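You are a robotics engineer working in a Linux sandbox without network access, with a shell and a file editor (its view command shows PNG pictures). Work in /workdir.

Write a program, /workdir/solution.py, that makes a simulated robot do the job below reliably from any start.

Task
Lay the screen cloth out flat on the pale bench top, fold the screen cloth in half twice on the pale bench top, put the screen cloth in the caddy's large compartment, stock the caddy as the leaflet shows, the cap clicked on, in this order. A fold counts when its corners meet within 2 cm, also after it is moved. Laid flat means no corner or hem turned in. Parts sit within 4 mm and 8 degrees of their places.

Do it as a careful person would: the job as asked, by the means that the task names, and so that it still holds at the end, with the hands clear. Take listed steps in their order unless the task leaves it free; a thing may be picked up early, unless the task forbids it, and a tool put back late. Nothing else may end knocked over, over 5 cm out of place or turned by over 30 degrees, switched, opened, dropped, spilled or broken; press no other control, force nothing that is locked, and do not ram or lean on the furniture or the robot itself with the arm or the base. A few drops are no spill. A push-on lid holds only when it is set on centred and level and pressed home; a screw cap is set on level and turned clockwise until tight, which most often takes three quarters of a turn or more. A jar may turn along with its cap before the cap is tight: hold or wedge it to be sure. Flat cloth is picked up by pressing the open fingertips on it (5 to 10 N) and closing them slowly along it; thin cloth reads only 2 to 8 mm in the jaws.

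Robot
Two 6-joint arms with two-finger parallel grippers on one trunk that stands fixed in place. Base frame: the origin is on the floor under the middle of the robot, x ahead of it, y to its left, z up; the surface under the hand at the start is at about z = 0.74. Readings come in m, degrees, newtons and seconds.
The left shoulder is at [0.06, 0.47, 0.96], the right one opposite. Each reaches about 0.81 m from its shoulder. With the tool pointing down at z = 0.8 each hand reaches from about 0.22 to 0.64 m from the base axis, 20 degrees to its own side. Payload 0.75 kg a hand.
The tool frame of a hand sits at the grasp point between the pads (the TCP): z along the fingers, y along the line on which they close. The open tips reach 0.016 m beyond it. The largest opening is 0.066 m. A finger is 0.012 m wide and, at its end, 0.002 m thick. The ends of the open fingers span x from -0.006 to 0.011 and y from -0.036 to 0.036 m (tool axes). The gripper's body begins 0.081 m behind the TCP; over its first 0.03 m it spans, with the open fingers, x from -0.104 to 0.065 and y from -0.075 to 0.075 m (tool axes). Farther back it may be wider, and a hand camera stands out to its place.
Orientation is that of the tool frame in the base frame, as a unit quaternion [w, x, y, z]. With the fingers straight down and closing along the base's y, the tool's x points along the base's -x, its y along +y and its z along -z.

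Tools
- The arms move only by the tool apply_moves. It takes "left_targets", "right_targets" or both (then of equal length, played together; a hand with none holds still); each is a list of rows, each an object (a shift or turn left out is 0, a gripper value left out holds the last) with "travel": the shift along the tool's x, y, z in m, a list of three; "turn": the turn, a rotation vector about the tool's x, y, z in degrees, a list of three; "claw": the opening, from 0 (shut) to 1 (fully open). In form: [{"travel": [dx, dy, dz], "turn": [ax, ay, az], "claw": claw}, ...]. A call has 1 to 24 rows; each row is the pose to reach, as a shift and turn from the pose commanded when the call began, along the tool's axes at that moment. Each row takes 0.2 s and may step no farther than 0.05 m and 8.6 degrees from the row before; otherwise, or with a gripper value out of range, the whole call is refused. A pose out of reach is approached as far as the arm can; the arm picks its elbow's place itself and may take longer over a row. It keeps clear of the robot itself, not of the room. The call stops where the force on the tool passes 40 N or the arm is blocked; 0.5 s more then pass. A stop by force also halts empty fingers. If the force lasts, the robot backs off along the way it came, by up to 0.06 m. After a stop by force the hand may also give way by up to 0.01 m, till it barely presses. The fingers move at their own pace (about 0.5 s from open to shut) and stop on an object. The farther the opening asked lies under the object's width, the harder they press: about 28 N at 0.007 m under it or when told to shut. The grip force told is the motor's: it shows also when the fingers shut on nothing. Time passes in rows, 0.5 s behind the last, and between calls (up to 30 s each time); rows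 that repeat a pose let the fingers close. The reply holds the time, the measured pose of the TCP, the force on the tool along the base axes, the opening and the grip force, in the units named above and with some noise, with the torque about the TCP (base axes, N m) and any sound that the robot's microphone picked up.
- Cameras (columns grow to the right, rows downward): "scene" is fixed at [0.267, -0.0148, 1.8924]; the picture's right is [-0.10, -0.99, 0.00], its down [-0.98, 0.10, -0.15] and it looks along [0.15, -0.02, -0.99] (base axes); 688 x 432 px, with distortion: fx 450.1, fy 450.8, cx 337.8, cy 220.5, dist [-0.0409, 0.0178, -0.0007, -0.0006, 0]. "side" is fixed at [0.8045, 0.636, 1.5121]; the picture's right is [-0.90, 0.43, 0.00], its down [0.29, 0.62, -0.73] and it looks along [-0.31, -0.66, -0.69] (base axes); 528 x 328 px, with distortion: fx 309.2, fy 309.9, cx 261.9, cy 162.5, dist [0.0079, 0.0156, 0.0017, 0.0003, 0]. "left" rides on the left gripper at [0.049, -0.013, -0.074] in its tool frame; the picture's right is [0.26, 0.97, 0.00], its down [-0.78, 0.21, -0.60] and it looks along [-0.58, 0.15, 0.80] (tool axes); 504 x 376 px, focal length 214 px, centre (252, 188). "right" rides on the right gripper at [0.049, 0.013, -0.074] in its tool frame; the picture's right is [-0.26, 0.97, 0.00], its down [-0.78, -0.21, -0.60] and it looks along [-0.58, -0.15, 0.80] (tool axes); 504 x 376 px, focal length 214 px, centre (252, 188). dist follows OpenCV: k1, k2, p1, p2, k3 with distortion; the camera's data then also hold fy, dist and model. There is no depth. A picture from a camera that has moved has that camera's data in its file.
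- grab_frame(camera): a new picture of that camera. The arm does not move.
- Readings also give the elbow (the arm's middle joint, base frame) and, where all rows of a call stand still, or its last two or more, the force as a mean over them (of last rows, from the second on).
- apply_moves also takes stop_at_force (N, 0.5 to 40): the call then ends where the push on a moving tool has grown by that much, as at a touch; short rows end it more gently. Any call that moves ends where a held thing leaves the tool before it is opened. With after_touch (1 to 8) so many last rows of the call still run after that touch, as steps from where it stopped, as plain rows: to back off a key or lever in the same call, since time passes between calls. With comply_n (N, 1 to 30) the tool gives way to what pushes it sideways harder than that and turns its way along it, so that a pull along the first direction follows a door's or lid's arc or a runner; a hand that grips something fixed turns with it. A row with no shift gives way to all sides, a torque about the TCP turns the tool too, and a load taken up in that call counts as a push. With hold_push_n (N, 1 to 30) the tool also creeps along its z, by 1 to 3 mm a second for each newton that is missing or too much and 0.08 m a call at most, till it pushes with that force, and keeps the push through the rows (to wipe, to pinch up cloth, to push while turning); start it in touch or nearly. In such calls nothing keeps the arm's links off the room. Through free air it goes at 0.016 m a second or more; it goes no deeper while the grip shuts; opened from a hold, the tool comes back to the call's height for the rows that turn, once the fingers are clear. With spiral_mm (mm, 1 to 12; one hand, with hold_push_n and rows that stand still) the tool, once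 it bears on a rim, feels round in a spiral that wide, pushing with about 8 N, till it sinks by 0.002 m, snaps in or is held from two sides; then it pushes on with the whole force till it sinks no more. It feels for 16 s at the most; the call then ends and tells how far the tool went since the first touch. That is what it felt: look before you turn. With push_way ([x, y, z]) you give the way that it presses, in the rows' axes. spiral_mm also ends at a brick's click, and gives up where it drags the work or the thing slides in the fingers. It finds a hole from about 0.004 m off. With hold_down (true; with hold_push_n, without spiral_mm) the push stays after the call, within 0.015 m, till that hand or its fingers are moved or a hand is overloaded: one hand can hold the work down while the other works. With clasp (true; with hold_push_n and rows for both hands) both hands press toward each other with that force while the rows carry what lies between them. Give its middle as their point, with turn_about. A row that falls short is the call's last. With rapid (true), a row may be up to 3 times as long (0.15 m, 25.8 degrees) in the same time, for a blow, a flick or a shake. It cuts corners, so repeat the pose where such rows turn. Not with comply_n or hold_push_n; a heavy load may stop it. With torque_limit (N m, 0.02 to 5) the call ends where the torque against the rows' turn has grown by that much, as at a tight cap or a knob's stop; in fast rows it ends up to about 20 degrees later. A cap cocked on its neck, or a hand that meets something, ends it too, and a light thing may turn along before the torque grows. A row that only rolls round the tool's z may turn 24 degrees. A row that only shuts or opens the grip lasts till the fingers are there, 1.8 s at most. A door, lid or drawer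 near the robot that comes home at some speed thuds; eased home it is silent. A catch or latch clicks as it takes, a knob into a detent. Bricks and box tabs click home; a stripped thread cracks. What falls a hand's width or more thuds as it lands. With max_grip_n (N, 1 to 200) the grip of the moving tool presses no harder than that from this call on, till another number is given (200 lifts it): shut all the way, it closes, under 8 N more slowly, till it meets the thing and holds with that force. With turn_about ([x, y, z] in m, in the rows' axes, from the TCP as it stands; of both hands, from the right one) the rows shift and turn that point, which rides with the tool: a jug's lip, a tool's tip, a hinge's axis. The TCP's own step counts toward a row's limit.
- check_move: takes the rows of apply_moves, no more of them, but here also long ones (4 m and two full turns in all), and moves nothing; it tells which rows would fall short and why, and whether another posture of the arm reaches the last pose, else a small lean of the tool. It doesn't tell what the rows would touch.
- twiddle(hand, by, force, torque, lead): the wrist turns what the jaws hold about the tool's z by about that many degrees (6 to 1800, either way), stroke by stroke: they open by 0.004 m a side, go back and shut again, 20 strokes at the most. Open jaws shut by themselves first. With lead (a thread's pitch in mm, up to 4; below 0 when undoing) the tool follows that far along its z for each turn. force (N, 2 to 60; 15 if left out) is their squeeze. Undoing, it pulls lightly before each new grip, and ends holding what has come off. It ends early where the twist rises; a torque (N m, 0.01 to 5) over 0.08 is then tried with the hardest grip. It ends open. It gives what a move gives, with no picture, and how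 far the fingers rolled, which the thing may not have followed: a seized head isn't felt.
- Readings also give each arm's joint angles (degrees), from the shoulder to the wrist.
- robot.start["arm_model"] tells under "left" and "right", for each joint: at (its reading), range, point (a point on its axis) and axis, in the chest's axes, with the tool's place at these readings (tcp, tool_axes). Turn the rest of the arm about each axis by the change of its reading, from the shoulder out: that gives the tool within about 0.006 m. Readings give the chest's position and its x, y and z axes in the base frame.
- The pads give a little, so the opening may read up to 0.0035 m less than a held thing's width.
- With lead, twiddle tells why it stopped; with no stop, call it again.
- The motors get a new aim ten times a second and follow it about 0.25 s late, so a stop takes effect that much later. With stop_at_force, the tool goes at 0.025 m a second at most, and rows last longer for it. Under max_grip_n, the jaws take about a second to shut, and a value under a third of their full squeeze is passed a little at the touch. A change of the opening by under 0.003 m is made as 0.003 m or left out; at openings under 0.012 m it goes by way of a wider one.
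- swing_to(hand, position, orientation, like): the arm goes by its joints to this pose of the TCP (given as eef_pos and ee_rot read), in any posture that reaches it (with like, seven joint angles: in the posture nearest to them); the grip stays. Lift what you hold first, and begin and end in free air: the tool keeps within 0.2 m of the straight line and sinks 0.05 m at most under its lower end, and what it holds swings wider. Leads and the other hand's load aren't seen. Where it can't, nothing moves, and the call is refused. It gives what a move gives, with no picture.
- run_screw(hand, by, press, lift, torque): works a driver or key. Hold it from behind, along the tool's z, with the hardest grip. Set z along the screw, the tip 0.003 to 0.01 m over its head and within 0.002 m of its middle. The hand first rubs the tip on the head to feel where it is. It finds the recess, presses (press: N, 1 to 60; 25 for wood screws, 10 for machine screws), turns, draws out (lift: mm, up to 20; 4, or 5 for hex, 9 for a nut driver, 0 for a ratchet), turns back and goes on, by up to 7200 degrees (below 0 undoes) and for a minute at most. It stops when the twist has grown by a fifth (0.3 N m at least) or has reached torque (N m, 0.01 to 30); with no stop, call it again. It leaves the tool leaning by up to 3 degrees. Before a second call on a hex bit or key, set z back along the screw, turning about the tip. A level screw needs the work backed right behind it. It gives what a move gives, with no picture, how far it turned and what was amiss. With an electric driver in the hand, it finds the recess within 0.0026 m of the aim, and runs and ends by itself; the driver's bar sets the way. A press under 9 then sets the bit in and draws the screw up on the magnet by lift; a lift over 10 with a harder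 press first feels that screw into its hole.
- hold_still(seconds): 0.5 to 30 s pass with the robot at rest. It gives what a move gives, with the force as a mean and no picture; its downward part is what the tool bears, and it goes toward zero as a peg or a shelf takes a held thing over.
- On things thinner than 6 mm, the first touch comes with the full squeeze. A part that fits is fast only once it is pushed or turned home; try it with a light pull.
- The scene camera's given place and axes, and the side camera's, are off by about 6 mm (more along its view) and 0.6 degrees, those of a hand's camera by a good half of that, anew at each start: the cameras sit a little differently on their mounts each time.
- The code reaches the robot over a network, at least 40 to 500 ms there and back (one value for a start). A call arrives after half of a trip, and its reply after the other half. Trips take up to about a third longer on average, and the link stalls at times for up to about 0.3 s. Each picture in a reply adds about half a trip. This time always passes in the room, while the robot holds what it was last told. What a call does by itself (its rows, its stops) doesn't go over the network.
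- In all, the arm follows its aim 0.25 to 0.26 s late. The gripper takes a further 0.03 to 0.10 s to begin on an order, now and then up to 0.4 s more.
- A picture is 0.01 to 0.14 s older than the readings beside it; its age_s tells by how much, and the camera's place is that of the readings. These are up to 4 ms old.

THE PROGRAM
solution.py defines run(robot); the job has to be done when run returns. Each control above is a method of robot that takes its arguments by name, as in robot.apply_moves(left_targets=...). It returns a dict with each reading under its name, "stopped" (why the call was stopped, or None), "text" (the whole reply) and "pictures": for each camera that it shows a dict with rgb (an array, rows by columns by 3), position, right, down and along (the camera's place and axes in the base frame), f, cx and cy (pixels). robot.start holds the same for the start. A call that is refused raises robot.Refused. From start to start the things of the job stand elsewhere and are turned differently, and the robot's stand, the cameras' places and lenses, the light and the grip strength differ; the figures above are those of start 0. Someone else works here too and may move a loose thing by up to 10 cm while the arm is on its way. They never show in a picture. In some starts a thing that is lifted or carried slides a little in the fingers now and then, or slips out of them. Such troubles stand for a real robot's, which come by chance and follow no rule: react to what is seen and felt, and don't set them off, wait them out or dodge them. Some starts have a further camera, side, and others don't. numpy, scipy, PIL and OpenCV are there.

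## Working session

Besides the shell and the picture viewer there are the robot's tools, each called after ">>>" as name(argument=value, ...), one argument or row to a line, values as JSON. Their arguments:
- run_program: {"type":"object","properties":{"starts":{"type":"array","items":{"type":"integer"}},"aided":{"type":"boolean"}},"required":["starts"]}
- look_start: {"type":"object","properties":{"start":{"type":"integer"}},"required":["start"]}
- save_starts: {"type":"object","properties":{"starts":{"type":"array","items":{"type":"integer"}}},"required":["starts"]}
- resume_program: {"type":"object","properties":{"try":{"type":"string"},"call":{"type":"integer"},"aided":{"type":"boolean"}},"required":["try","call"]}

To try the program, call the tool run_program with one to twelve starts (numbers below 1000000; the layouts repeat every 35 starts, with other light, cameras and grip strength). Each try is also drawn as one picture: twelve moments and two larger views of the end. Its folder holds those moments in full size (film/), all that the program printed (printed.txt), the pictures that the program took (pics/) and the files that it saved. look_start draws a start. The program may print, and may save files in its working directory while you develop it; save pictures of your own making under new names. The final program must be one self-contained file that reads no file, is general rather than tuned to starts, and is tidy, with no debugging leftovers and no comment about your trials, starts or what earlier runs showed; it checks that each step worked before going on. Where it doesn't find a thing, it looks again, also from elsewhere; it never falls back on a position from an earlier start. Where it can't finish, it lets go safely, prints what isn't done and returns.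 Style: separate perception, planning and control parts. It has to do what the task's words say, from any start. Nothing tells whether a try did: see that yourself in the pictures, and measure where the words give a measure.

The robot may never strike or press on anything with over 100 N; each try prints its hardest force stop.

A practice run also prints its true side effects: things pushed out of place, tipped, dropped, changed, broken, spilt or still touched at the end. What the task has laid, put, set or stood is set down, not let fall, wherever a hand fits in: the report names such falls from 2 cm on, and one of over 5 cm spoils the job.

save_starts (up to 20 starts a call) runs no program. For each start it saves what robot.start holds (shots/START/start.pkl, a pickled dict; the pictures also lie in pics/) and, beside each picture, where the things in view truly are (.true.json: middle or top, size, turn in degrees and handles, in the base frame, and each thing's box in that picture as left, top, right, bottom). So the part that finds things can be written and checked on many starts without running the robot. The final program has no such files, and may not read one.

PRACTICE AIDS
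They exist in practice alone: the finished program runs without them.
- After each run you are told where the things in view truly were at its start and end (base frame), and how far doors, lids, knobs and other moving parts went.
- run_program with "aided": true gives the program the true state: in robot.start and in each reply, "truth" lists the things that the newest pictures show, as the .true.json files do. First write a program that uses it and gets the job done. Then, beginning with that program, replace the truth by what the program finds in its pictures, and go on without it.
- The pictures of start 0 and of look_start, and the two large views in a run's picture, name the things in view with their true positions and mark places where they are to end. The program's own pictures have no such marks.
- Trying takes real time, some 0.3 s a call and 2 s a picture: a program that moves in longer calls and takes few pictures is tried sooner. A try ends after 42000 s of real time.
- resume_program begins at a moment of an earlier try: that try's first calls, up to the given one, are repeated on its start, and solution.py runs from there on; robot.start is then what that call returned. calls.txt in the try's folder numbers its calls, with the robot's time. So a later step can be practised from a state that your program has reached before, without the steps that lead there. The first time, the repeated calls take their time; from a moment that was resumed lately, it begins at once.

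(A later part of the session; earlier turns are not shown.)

View /workdir/view/a.png

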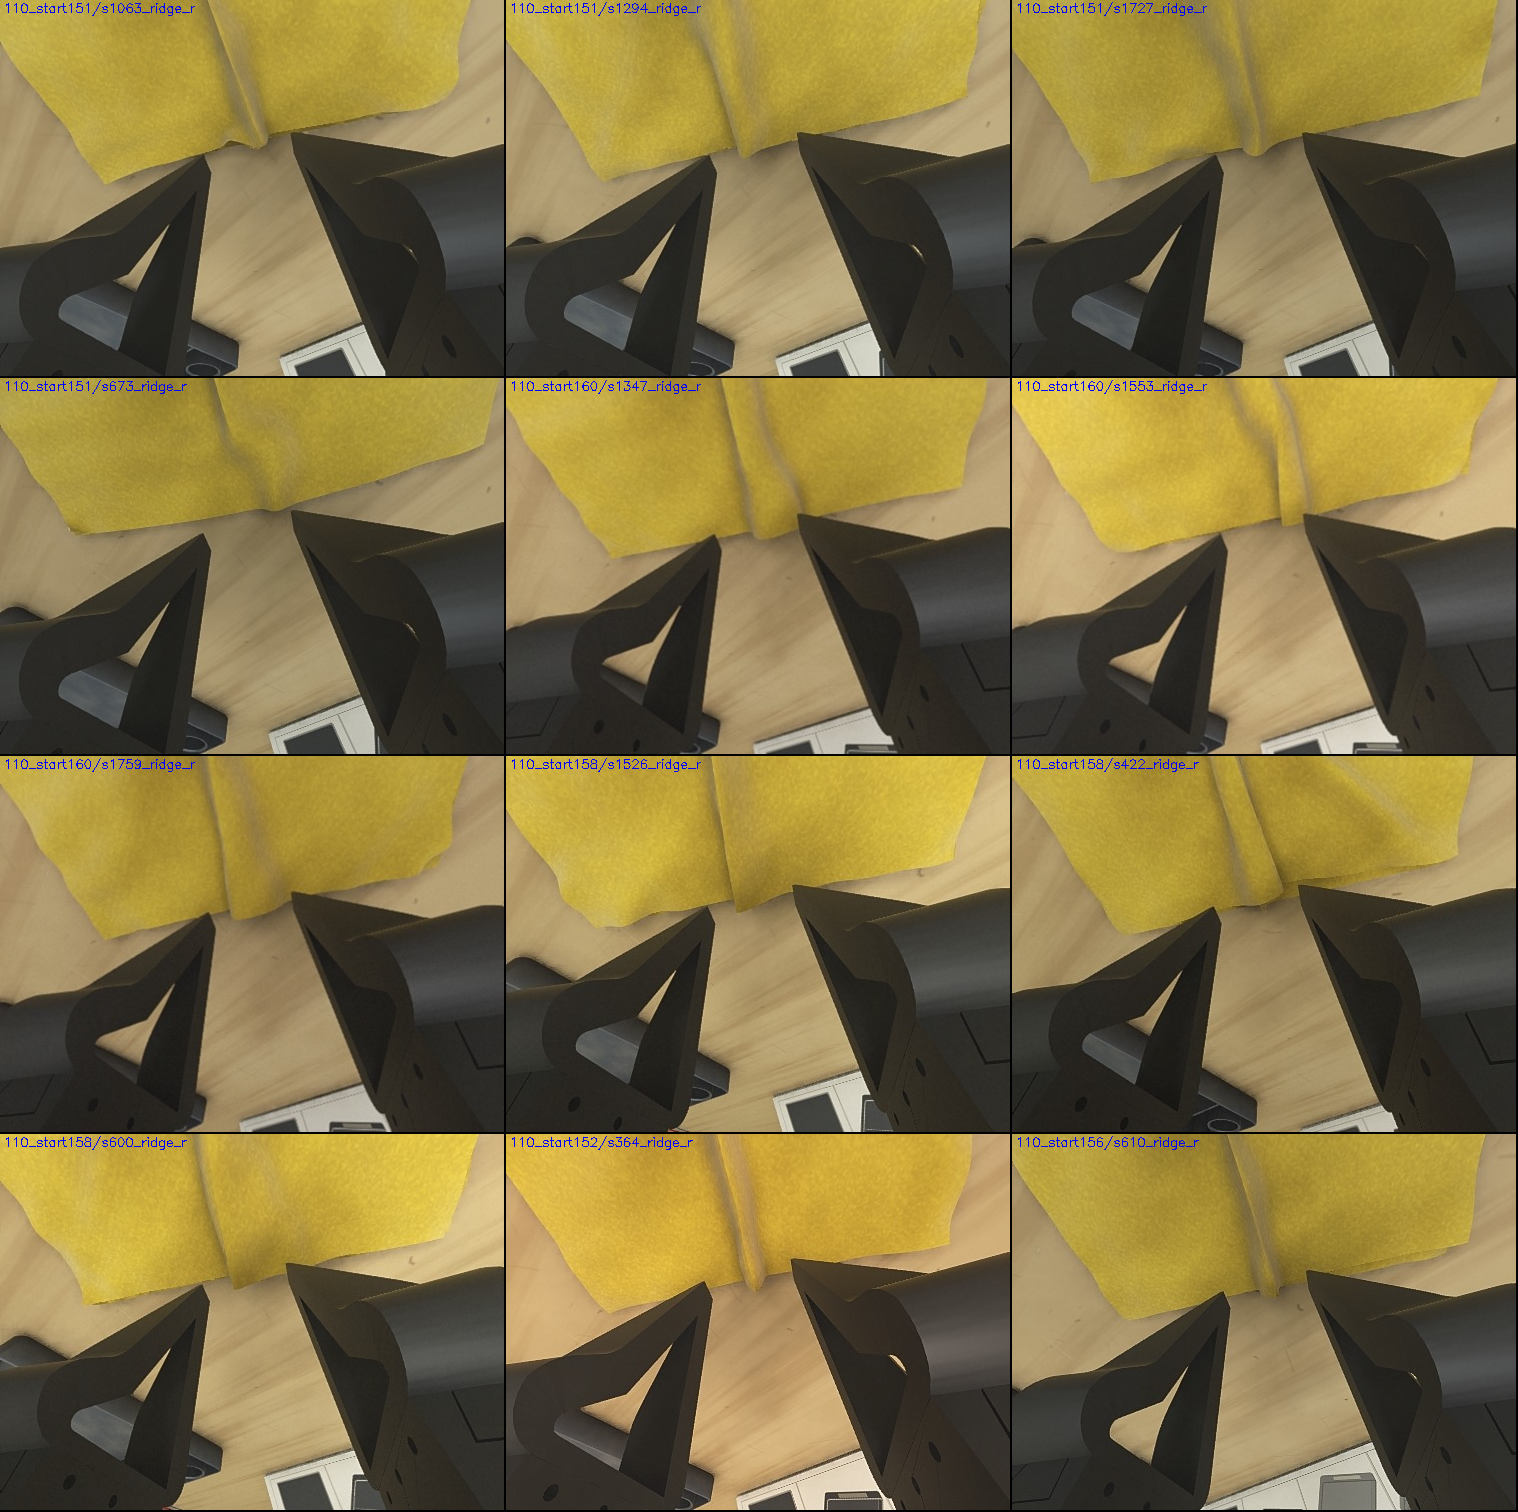

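```bash
cd /workdir; cp -r src src_ctx26; cd dev; cat > e2.py <<'E'
from ed import sub
sub('src/51_cloth_skills.py',
("""BUNCHED = 0.0062 """,
"""WHOLE_RIDGE = 0.00395             # a ridge in the doubled cloth that reads less lacks its lower layer
BUNCHED = 0.0062 """),
("""        lacks = {side: depth * give[side] - rig.arms[side].held_up for side in sides}
""","""        lacks = {side: (depth * give[side] - rig.arms[side].held_up) * (rig.arms[side].force[2] < FIRM_PRESS) for side in sides}
"""),
("""LET_GO = 0.032 ""","""FIRM_PRESS = 14.5                 # N
LET_GO = 0.032 """),
("""    lift_off(rig, grips, lift)
    check_hold(rig, grips)
""","""    caught = {arm.side: arm.width for arm in arms}
    lift_off(rig, grips, lift)
    check_hold(rig, grips)
    return caught
"""),
("if they have caught the right amount.\n","if they have caught the right amount;\n    give their widths before lifting."),
("lifting.    A hand that has missed the cloth before may have touched it with one finger only: it is rolled a little, each way in turn.",
 "lifting. A hand that has missed the cloth before may have touched it with one finger only:\n    it is rolled a little, each way in turn."),
("""    pinch(rig, {side: first}, RIDGE_LIFT, least, most, steady=True)
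    if rig.arms[side].width < least:
""","""    caught = pinch(rig, {side: first}, RIDGE_LIFT, least, most, steady=True)[side]
    if choosy and rig.arms[side].width < np.clip(caught - 0.00075, least, least + 0.00045):
"""),
('''def take_ridge(rig, side, grip):
    """Close the fingers on the ridge that the other hand has drawn."""
''','''def take_ridge(rig, side, grip, choosy):
    """Close the fingers on the ridge that the other hand has drawn; lower down, if they do not get both its layers neatly."""
'''),
("""    rig.move(side, grip.above(0.01), speed=0.08)
    close_slowly(rig, {side: grip})
    if rig.arms[side].width > BUNCHED + 0.001:
        log('REGRIP', rig.arms[side].width)  #D
        close_slowly(rig, {side: grip}, undo=True)
        film(rig, "ridge", [side])  #D
        rig.move(side, grip.above(0.007), speed=0.08)
        close_slowly(rig, {side: grip})
    check_hold(rig, SIDES)
""","""    for height, must_do in ((0.01, False), (0.0065, not choosy)):
        rig.move(side, grip.above(height), speed=0.08)
        close_slowly(rig, {side: grip})
        if must_do or WHOLE_RIDGE < rig.arms[side].width < BUNCHED + 0.001:
            return check_hold(rig, SIDES)
        log('REGRIP', rig.arms[side].width)  #D
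        close_slowly(rig, {side: grip}, undo=True)
        film(rig, "ridge", [side])  #D
    release(rig, SIDES)
    raise Mishap("the fingers do not get both layers of the ridge")
"""))
sub('src/64_fold_jobs.py',
('''"""Have the left hand hold a ridge along the line of the second fold; give the plan for the rest of that fold."""''',
 '''"""Have both hands hold a ridge along the line of the second fold; give their paths from there, and the heading of those."""'''),
("""        return grips, paths, way
""","""        take_ridge(rig, "right", grips["right"], choosy=tries > 1)
        return paths, way
"""),
("""    grips, paths, way = raise_ridge(rig, bench)
    take_ridge(rig, "right", grips["right"])
""","""    paths, way = raise_ridge(rig, bench)
"""))
E
python3 e2.py; python3 - <<'E'
s=open('t12.py').read()
s=s[:s.index('_handle=handle')].replace('CAP_T=2300','CAP_T=2400')
s+='''FOLDED_RISE=0.1
def views(rig,bench):
    c=open_corner(bench); e=rig.errors['right']; V={}
    for k,turn in enumerate((0,45,90)):
        yaw=bench.caddy.yaw+turn; P=lambda back,z,tilt=32: reaching(e,at_height(c-back*direction(yaw),z),yaw,tilt)
        if k==0:
            rig.fetch('right',P(0.0,SAFE_Z,0),FULL_OPENING); rig.move('right',P(0.0,BENCH_Z+0.07,0)); V['top']=pack(rig.look('right'))
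        for back,z in ((0.07,0.065),(0.11,0.055)):
            rig.move('right',P(back,BENCH_Z+z)); V[turn,back]=pack(rig.look('right'))
    pickle.dump(dict(views=V,truth=dict(TRUTH),outline=bench.cloth.points,corner=c,yaw=bench.caddy.yaw,sview=pack(bench.scene)),open('v%04d.pkl'%rig.robot.n,'wb'))
def nudge(rig,bench,rng):
    c=open_corner(bench); p=c-rng.uniform(0.018,0.035,2); way=direction(rng.uniform(0,360))*rng.uniform(0.006,0.012); yaw=0
    g=Pinch(p,yaw,level_tilt('right',at_height(p,BENCH_Z),yaw),0.0,floor=BENCH_Z+LINING); h=rng.uniform(0.001,0.004)
    rig.move('right',g.above(0.06),opening=0.0); rig.move('right',g.above(0.02)); rig.move('right',g.above(h),speed=0.04)
    rig.move('right',replace(g,place=p+way).above(h),speed=0.02); log('NUDGE',mm(p-c),mm(way),mm(h),mm(rig.arms['right'].pose.tip[2]-BENCH_Z-LINING),rig.arms['right'].force); lift_off(rig,['right'],0.06)
    look_at_cloth(rig,bench); layers(bench,ORDER[0])
def run(robot):
    rig=begin(robot); rng=np.random.default_rng(int(time.time()*1000)%100000)
    try:
        bench=find_bench(rig,get_ready(rig)); checkpoint(rig,'ready')
        for part in PARTS: search(rig,bench,part)
        look_at_cloth(rig,bench); bench.fold_leeway=0.006
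        while True:
            if all(do_step(rig,bench,k) for k in range(5)):
                for k in range(4):
                    if k: nudge(rig,bench,rng)
                    views(rig,bench)
                look_at_cloth(rig,bench)
    except Exception: log(traceback.format_exc())
    log('real',time.time()-T0)
'''
open('t14.py','w').write(s)
E
python3 build.py dbg.py t14.py; cat dry.py | head -60; grep -n "def pinch(" -A8 ../src/51*
```

```text
# kinematic stand-in for catching bugs: imports /workdir/solution.py
import sys,os,importlib.util,numpy as np
os.makedirs('/tmp/dry',exist_ok=True); os.chdir('/tmp/dry'); open('log.txt','w').close()
sp=importlib.util.spec_from_file_location('S','/workdir/solution.py'); S=importlib.util.module_from_spec(sp); sys.modules['S']=S; sp.loader.exec_module(S)
class Fake:
    class Refused(Exception): pass
    def __init__(s):
        s.p={k:S.stowed(k) for k in S.SIDES}; s.w={k:0.066 for k in S.SIDES}; s.t=0; s.C=[[0.28,0.03,0.741],[0.574,0.03,0.741],[0.574,-0.264,0.741],[0.28,-0.264,0.741]]; s.start=s.r()
    def r(s):
        d=dict(t=s.t,stopped=None,text='',truth=[dict(name='screen cloth',own_corners=s.C,top_z=0.75,lies_open=1)])
        for k in S.SIDES:
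            p=S.forward(k,S.RIG[0].arms[k].aim) if S.RIG[0] and S.RIG[0].robot._r is s else s.p[k]
            d.update({k+'_eef_pos':p.place.tolist(),k+'_ee_rot':S.quaternion(p.axes),k+'_gripper_width':max(s.w[k],0.0032),k+'_contact_force':[0,0,0]})
        return d
    def apply_moves(s,**kw):
        for k in S.SIDES:
            rows=kw.get(k+'_targets')
            if rows:
                assert len(rows)<=24; n=len(rows)
                for r in rows: s.w[k]=r.get('claw',s.w[k]/0.066)*0.066
        s.t+=0.2*n+0.9; return s.r()
    def swing_to(s,**kw): s.t+=1.5; return s.r()
    def hold_still(s,seconds): s.t+=seconds; return s.r()
    def grab_frame(s,camera):
        p=S.stowed('left'); a=p.axes@S.CAMERA_AXES['left']
        return {**s.r(),'pictures':{camera:dict(rgb=np.zeros((376,504,3),np.uint8),position=p.place,right=a[:,0],down=a[:,1],along=a[:,2],f=214,cx=252,cy=188)}}
def bench_at(dx=0,dy=0):
    b=S.Bench.__new__(S.Bench); b.corner=np.array([0.25+dx,0.48+dy]); b.tray=S.replace(S.TRAY,middle=np.array([0.33+dx,0.18+dy])); b.caddy=S.replace(S.CADDY,middle=np.array([0.5+dx,-0.435+dy])); b.cloth=None
    b.loose={S.BRUSH:S.resting(S.BRUSH,b.tray.middle,0.744)}; b.seated=[]; b.berth=0.045; b.failed={p:[] for p in S.PARTS}; b.fold_faces=None; return b
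def rect(m,way,l,w): return S.Outline(np.array(m)+np.array([[l/2,w/2],[-l/2,w/2],[-l/2,-w/2],[l/2,-w/2]])@S.rot_z(way)[:2,:2].T)
_cf=S.Arm.command_for
def cf(a,pose):
    r=S.reach_left(a.errors,pose)
    if not r>=0: S.log('OUT OF REACH',a.side,S.mm(pose.tip),r)
    return _cf(a,pose)
S.Arm.command_for=cf
S.bear_down=lambda *a,**k:None
def make():
    S.RIG[0]=None; rig=S.begin(Fake()); rig.scene_pose=S.stowed('left')
    for a in rig.arms.values(): a.in_step=True
    return rig
66:def pinch(rig, grips, lift=0.035, least=CLOTH_HELD, most=FULL_OPENING, steady=False):
67-    """Press the open fingertips on the cloth, close them slowly, and lift a little, if they have caught the right amount;
68-    give their widths before lifting. A hand that has missed the cloth before may have touched it with one finger only:
69-    it is rolled a little, each way in turn."""
70-    come_down(rig, {side: replace(grip, roll=grip.roll + (0, 2.5, -2.5)[rig.arms[side].misses % 3]) for side, grip in grips.items()})
71-    bear_down(rig, grips, 0.009 + 0.004 * any(rig.arms[side].misses for side in grips), steady)
72-    close_slowly(rig, grips)
73-    log('pinched', {side: (mm(grip.place), round(grip.yaw), grip.tilt, rig.arms[side].width, mm(rig.arms[side].pose.tip - grip.above(0).tip), round(float(rig.arms[side].force[2])), rig.arms[side].misses) for side, grip in grips.items()})  #D
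74-    arms = [rig.arms[side] for side in grips]
```

```bash
cd /workdir/dev; cat > e3.py <<'E'
from ed import sub
sub('src/51_cloth_skills.py',
("""    for _ in range(3):
        lacks = {side: (depth * give[side] - rig.arms[side].held_up) * (rig.arms[side].force[2] < FIRM_PRESS) for side in sides}
        if max(lacks.values()) < 0.002:
""","""    for again in range(3):
        lacks = {side: depth * give[side] - rig.arms[side].held_up for side in sides if not again or rig.arms[side].force[2] < FIRM_PRESS}
        if max(lacks.values(), default=0) < 0.002:
"""))
E
python3 e3.py; python3 build.py dbg.py t14.py; cat > d10.py <<'E'
from dry import *
S.look_at_cloth=lambda *a:None; S.layers=lambda *a:None; S.pack=lambda v:None
for dx,dy in ((0,0),(0.05,0.1),(-0.05,-0.05),(0.05,-0.05),(-0.05,0.1)):
    rig=make(); b=bench_at(dx,dy); b.scene=None; b.cloth=rect(b.compartment().middle+[0,0.008],0,0.15,0.15); b.fold_faces=S.direction(-90)
    print(b.caddy.yaw,S.open_corner(b)); S.views(rig,b); S.nudge(rig,b,np.random.default_rng(1)); rig.stow(*S.SIDES); S.views(rig,b); rig.stow(*S.SIDES)
    c=S.open_corner(b)
    print([round(1000*S.clearance(S.hand_balls(S.reaching(rig.errors['right'],S.at_height(c-back*S.direction(y),S.BENCH_Z+z),y,32),0.066),b.solids())) for y in (0,45,90) for back,z in ((0.07,0.065),(0.11,0.055))])
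print(open('log.txt').read()[-2500:])
E
python3 d10.py; python3 d9.py | tail -12
```

```text
0.0 [ 0.539 -0.352]
[194 t483] MISHAP the fingers have not caught the cloth
[195 t484] site [407.5, -80.0] -99 cost 0.7
[195 t484] tipped right 45
[195 t484] tipped left 10
[195 t484] F2 plan [382.3, -1.0] -32 [30, -7] [[350.7, -71.0], [464.3, -89.0]] -99
[199 t493] pinched {'left': ([382.3, -1.0], -32, 30, 0.0032, [0.0, -0.0, 1.0], 0, 3)}
[200 t494] hold [0.0032]
[206 t506] ridge corners [[280, 30, 741], [574, 30, 741], [574, -264, 741], [280, -264, 741]] gaps [294, 416, 294, 294, 416, 294] open 1 top 0.75 
[208 t511] REGRIP 0.0032
[210 t514] ridge corners [[280, 30, 741], [574, 30, 741], [574, -264, 741], [280, -264, 741]] gaps [294, 416, 294, 294, 416, 294] open 1 top 0.75 
[212 t519] hold [0.0032, 0.0032]
Traceback (most recent call last):
  File "/workdir/dev/d10.py", line 5, in <module>
    print(b.caddy.yaw,S.open_corner(b)); S.views(rig,b); S.nudge(rig,b,np.random.default_rng(1)); rig.stow(*S.SIDES); S.views(rig,b); rig.stow(*S.SIDES)
                                         ~~~~~~~^^^^^^^
  File "/workdir/solution.py", line 3668, in views
    rig.move('right',P(back,BENCH_Z+z)); V[turn,back]=pack(rig.look('right'))
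    ~~~~~~~~^^^^^^^^^^^^^^^^^^^^^^^^^^^
  File "/workdir/solution.py", line 2451, in move
    path = [pose for a, b in zip(stations, stations[1:]) for pose in straight(a, b, speed)]
                                                                     ~~~~~~~~^^^^^^^^^^^^^
  File "/workdir/solution.py", line 2285, in straight
    turn = turn_vector(start.axes.T @ goal.axes)
                                      ^^^^^^^^^
AttributeError: 'NoneType' object has no attribute 'axes'
```

```bash
cd /workdir/dev; cat t14.py; cat d10.py; cat ../src/64_fold_jobs.py
```

```text
class Enough(Exception): pass
FILM+=['ridge']; CAP_T=2400
ORDER=[None]
def f1(rig,bench):
    grips=needed(plan_first_fold(rig.errors,bench))[0]; key,tw=bar_between(grips); F=tc()
    r=np.argsort(F[:,:2]@direction(key[3])); f=lambda i:F[i,:2]@direction(key[3]+90); o=sorted(r[:2],key=f)+sorted(r[2:],key=f)   # Lb Lt Rb Rt
    ORDER[0]=[o[3],o[2],o[0],o[1]]; log('FLATZ',mm(F[ORDER[0],2]-BENCH_Z),'bar',round(key[3])); fold_once(rig,bench)
def mid_hook(bench): layers(bench,ORDER[0]); LAST[0]=bench.cloth
def q(k):
    def g(bench):
        if LAST[0] is not bench.cloth: layers(bench,ORDER[0])
        LAST[0]=bench.cloth; return OLD[k][2](bench)
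    return g
OLD=list(CLOTH_STEPS); LAST=[None]
for k in (1,2,3,4): CLOTH_STEPS[k]=(OLD[k][0],f1 if k==1 else OLD[k][1],q(k))
_spread=spread_once
def spread_once(rig,*a):
    if rig.reply['t']>CAP_T: raise Enough()
    return _spread(rig,*a)
FOLDED_RISE=0.1
def views(rig,bench):
    c=open_corner(bench); e=rig.errors['right']; V={}
    for k,turn in enumerate((0,45,90)):
        yaw=bench.caddy.yaw+turn; P=lambda back,z,tilt=32: reaching(e,at_height(c-back*direction(yaw),z),yaw,tilt)
        if k==0:
            rig.fetch('right',P(0.0,SAFE_Z,0),FULL_OPENING); rig.move('right',P(0.0,BENCH_Z+0.07,0)); V['top']=pack(rig.look('right'))
        for back,z in ((0.07,0.065),(0.11,0.055)):
            rig.move('right',P(back,BENCH_Z+z)); V[turn,back]=pack(rig.look('right'))
    pickle.dump(dict(views=V,truth=dict(TRUTH),outline=bench.cloth.points,corner=c,yaw=bench.caddy.yaw,sview=pack(bench.scene)),open('v%04d.pkl'%rig.robot.n,'wb'))
def nudge(rig,bench,rng):
    c=open_corner(bench); p=c-rng.uniform(0.018,0.035,2); way=direction(rng.uniform(0,360))*rng.uniform(0.006,0.012); yaw=0
    g=Pinch(p,yaw,level_tilt('right',at_height(p,BENCH_Z),yaw),0.0,floor=BENCH_Z+LINING); h=rng.uniform(0.001,0.004)
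    rig.move('right',g.above(0.06),opening=0.0); rig.move('right',g.above(0.02)); rig.move('right',g.above(h),speed=0.04)
    rig.move('right',replace(g,place=p+way).above(h),speed=0.02); log('NUDGE',mm(p-c),mm(way),mm(h),mm(rig.arms['right'].pose.tip[2]-BENCH_Z-LINING),rig.arms['right'].force); lift_off(rig,['right'],0.06)
    look_at_cloth(rig,bench); layers(bench,ORDER[0])
def run(robot):
    rig=begin(robot); rng=np.random.default_rng(int(time.time()*1000)%100000)
    try:
        bench=find_bench(rig,get_ready(rig)); checkpoint(rig,'ready')
        for part in PARTS: search(rig,bench,part)
        look_at_cloth(rig,bench); bench.fold_leeway=0.006
        while True:
            if all(do_step(rig,bench,k) for k in range(5)):
                for k in range(4):
                    if k: nudge(rig,bench,rng)
                    views(rig,bench)
                look_at_cloth(rig,bench)
    except Exception: log(traceback.format_exc())
    log('real',time.time()-T0)
from dry import *
S.look_at_cloth=lambda *a:None; S.layers=lambda *a:None; S.pack=lambda v:None
for dx,dy in ((0,0),(0.05,0.1),(-0.05,-0.05),(0.05,-0.05),(-0.05,0.1)):
    rig=make(); b=bench_at(dx,dy); b.scene=None; b.cloth=rect(b.compartment().middle+[0,0.008],0,0.15,0.15); b.fold_faces=S.direction(-90)
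    print(b.caddy.yaw,S.open_corner(b)); S.views(rig,b); S.nudge(rig,b,np.random.default_rng(1)); rig.stow(*S.SIDES); S.views(rig,b); rig.stow(*S.SIDES)
    c=S.open_corner(b)
    print([round(1000*S.clearance(S.hand_balls(S.reaching(rig.errors['right'],S.at_height(c-back*S.direction(y),S.BENCH_Z+z),y,32),0.066),b.solids())) for y in (0,45,90) for back,z in ((0.07,0.065),(0.11,0.055))])
print(open('log.txt').read()[-2500:])


# ======================================================================================
# The job: folding the cloth and putting it in the caddy
# ======================================================================================

FOLD_LEEWAY = 0.0045              # with more than this in its outline, a fold's corners are likely over 2 cm apart


def fold_once(rig, bench):
    grips, paths, way = needed(plan_first_fold(rig.errors, bench))
    pinch(rig, grips)
    follow(rig, paths)
    slip_out(rig, SIDES)
    bench.fold_faces = direction(way)


def straighten_fold(rig, bench):
    """Pull out the ridge that a pinch has left in the doubled cloth."""
    for _ in range(2):
        if abs(bench.cloth.share - 0.5) < 0.06 and (pull := plan_fold_pull(rig.errors, bench)):
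            draw_along(rig, *pull[1:])
            log('DID fp')  #D
            look_at_cloth(rig, bench)
    if not lies_folded(bench.cloth, 1, 0.001):
        raise Mishap("the first fold has been upset")


def raise_ridge(rig, bench, tries=4):
    """Have both hands hold a ridge along the line of the second fold; give their paths from there, and the heading of those."""
    first, grips, paths, way = needed(plan_second_fold(rig.errors, bench))
    try:
        draw_ridge(rig, "left", first, grips["left"], choosy=tries > 1)
        take_ridge(rig, "right", grips["right"], choosy=tries > 1)
        return paths, way
    except Mishap as mishap:
        log('MISHAP', mishap)  #D
        if tries == 1:
            raise
    recover(rig, bench)
    straighten_fold(rig, bench)
    return raise_ridge(rig, bench, tries - 1)


def fold_again(rig, bench):
    paths, way = raise_ridge(rig, bench)
    film(rig, "both", ["side"])  #D
    follow(rig, paths)
    slip_out(rig, SIDES)
    bench.fold_faces = direction(way)


def draw_by_spine(rig, bench, stations):
    closing, path = needed(plan_spine_draw(rig.errors["right"], bench, stations, rig.arms["right"].misses))
    scoop(rig, "right", closing)
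    follow(rig, {"right": path})
    slip_out(rig, ["right"])
    rig.move("right", rig.arms["right"].goal.shifted(UP * (SAFE_Z - rig.arms["right"].goal.tip[2])))
    bench.fold_faces = direction(bench.caddy.yaw - 90)


def even_out(rig, bench):
    draw_by_spine(rig, bench, UP_TO_CADDY)
    look_at_cloth(rig, bench)
    mid_hook(bench)  #D
    for strokes in range(3):
        if not corners_meet(bench, 0.001) or peek(rig, bench, open_corner(bench)).top_rise < FOLDED_RISE + 0.001 * strokes:
            return
        if strokes == 2 or not stroke_corner(rig, bench, open_corner(bench), strokes):
            raise Mishap("the top corner stands off the others")


def put_in_caddy(rig, bench):
    draw_by_spine(rig, bench, INTO_CADDY)


def corners_meet(bench, leeway=0.0):
    return lies_folded(bench.cloth, 2, bench.fold_leeway + leeway)


def lies_in_caddy(bench, leeway=0.0):
    return lies_folded(bench.cloth, 2, FOLD_LEEWAY + leeway) and bench.compartment().beside(bench.cloth.points).max() < 0.004


CLOTH_STEPS = [     # what is to be done, how, and what shows that it is done
    ("lay the cloth out flat", lay_flat, lambda bench: lies_flat(bench.cloth, CURL)),
    ("fold it in half", fold_once, lambda bench: lies_folded(bench.cloth, 1)),
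    ("fold it in half again", fold_again, partial(corners_meet, leeway=0.006)),
    ("make its corners meet", even_out, lambda bench: corners_meet(bench) and lies_clear(bench)),
    ("put it in the caddy", put_in_caddy, lies_in_caddy)]


def do_step(rig, bench, index):
    """Do a step on the cloth; give whether it worked. After a mishap it is tried again if the cloth still lies as before."""
    _, step, shows = CLOTH_STEPS[index]
    for _ in range(4):
        try:
            step(rig, bench)
            look_at_cloth(rig, bench)
            log('STEP', CLOTH_STEPS[index][0], shows(bench), mm(bench.cloth.box()), 'lee', lee(bench.cloth))  #D
            return shows(bench)
        except Mishap as mishap:
            log('MISHAP', CLOTH_STEPS[index][0], mishap)  #D
            recover(rig, bench)
            if index and not CLOTH_STEPS[index - 1][2](bench):
                break
    return False


def put_cloth_away(rig, bench, done):
    """Go through the steps on the cloth, noting them in a list. If one fails, the work on the cloth begins anew.
    Only a fold that is surely good is kept at first; after many failures, also one that is likely to be."""
    look_at_cloth(rig, bench)
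    for failures in range(24):
        bench.fold_leeway = FOLD_LEEWAY * np.clip((failures - 4) / 8, 0, 1)
        while do_step(rig, bench, len(done)):
            done.append(CLOTH_STEPS[len(done)][0])
            stage_hook(rig, bench, len(done))  #D
            if len(done) == len(CLOTH_STEPS):
                return
        done.clear()
    raise Trouble("the folds do not come out right")
```

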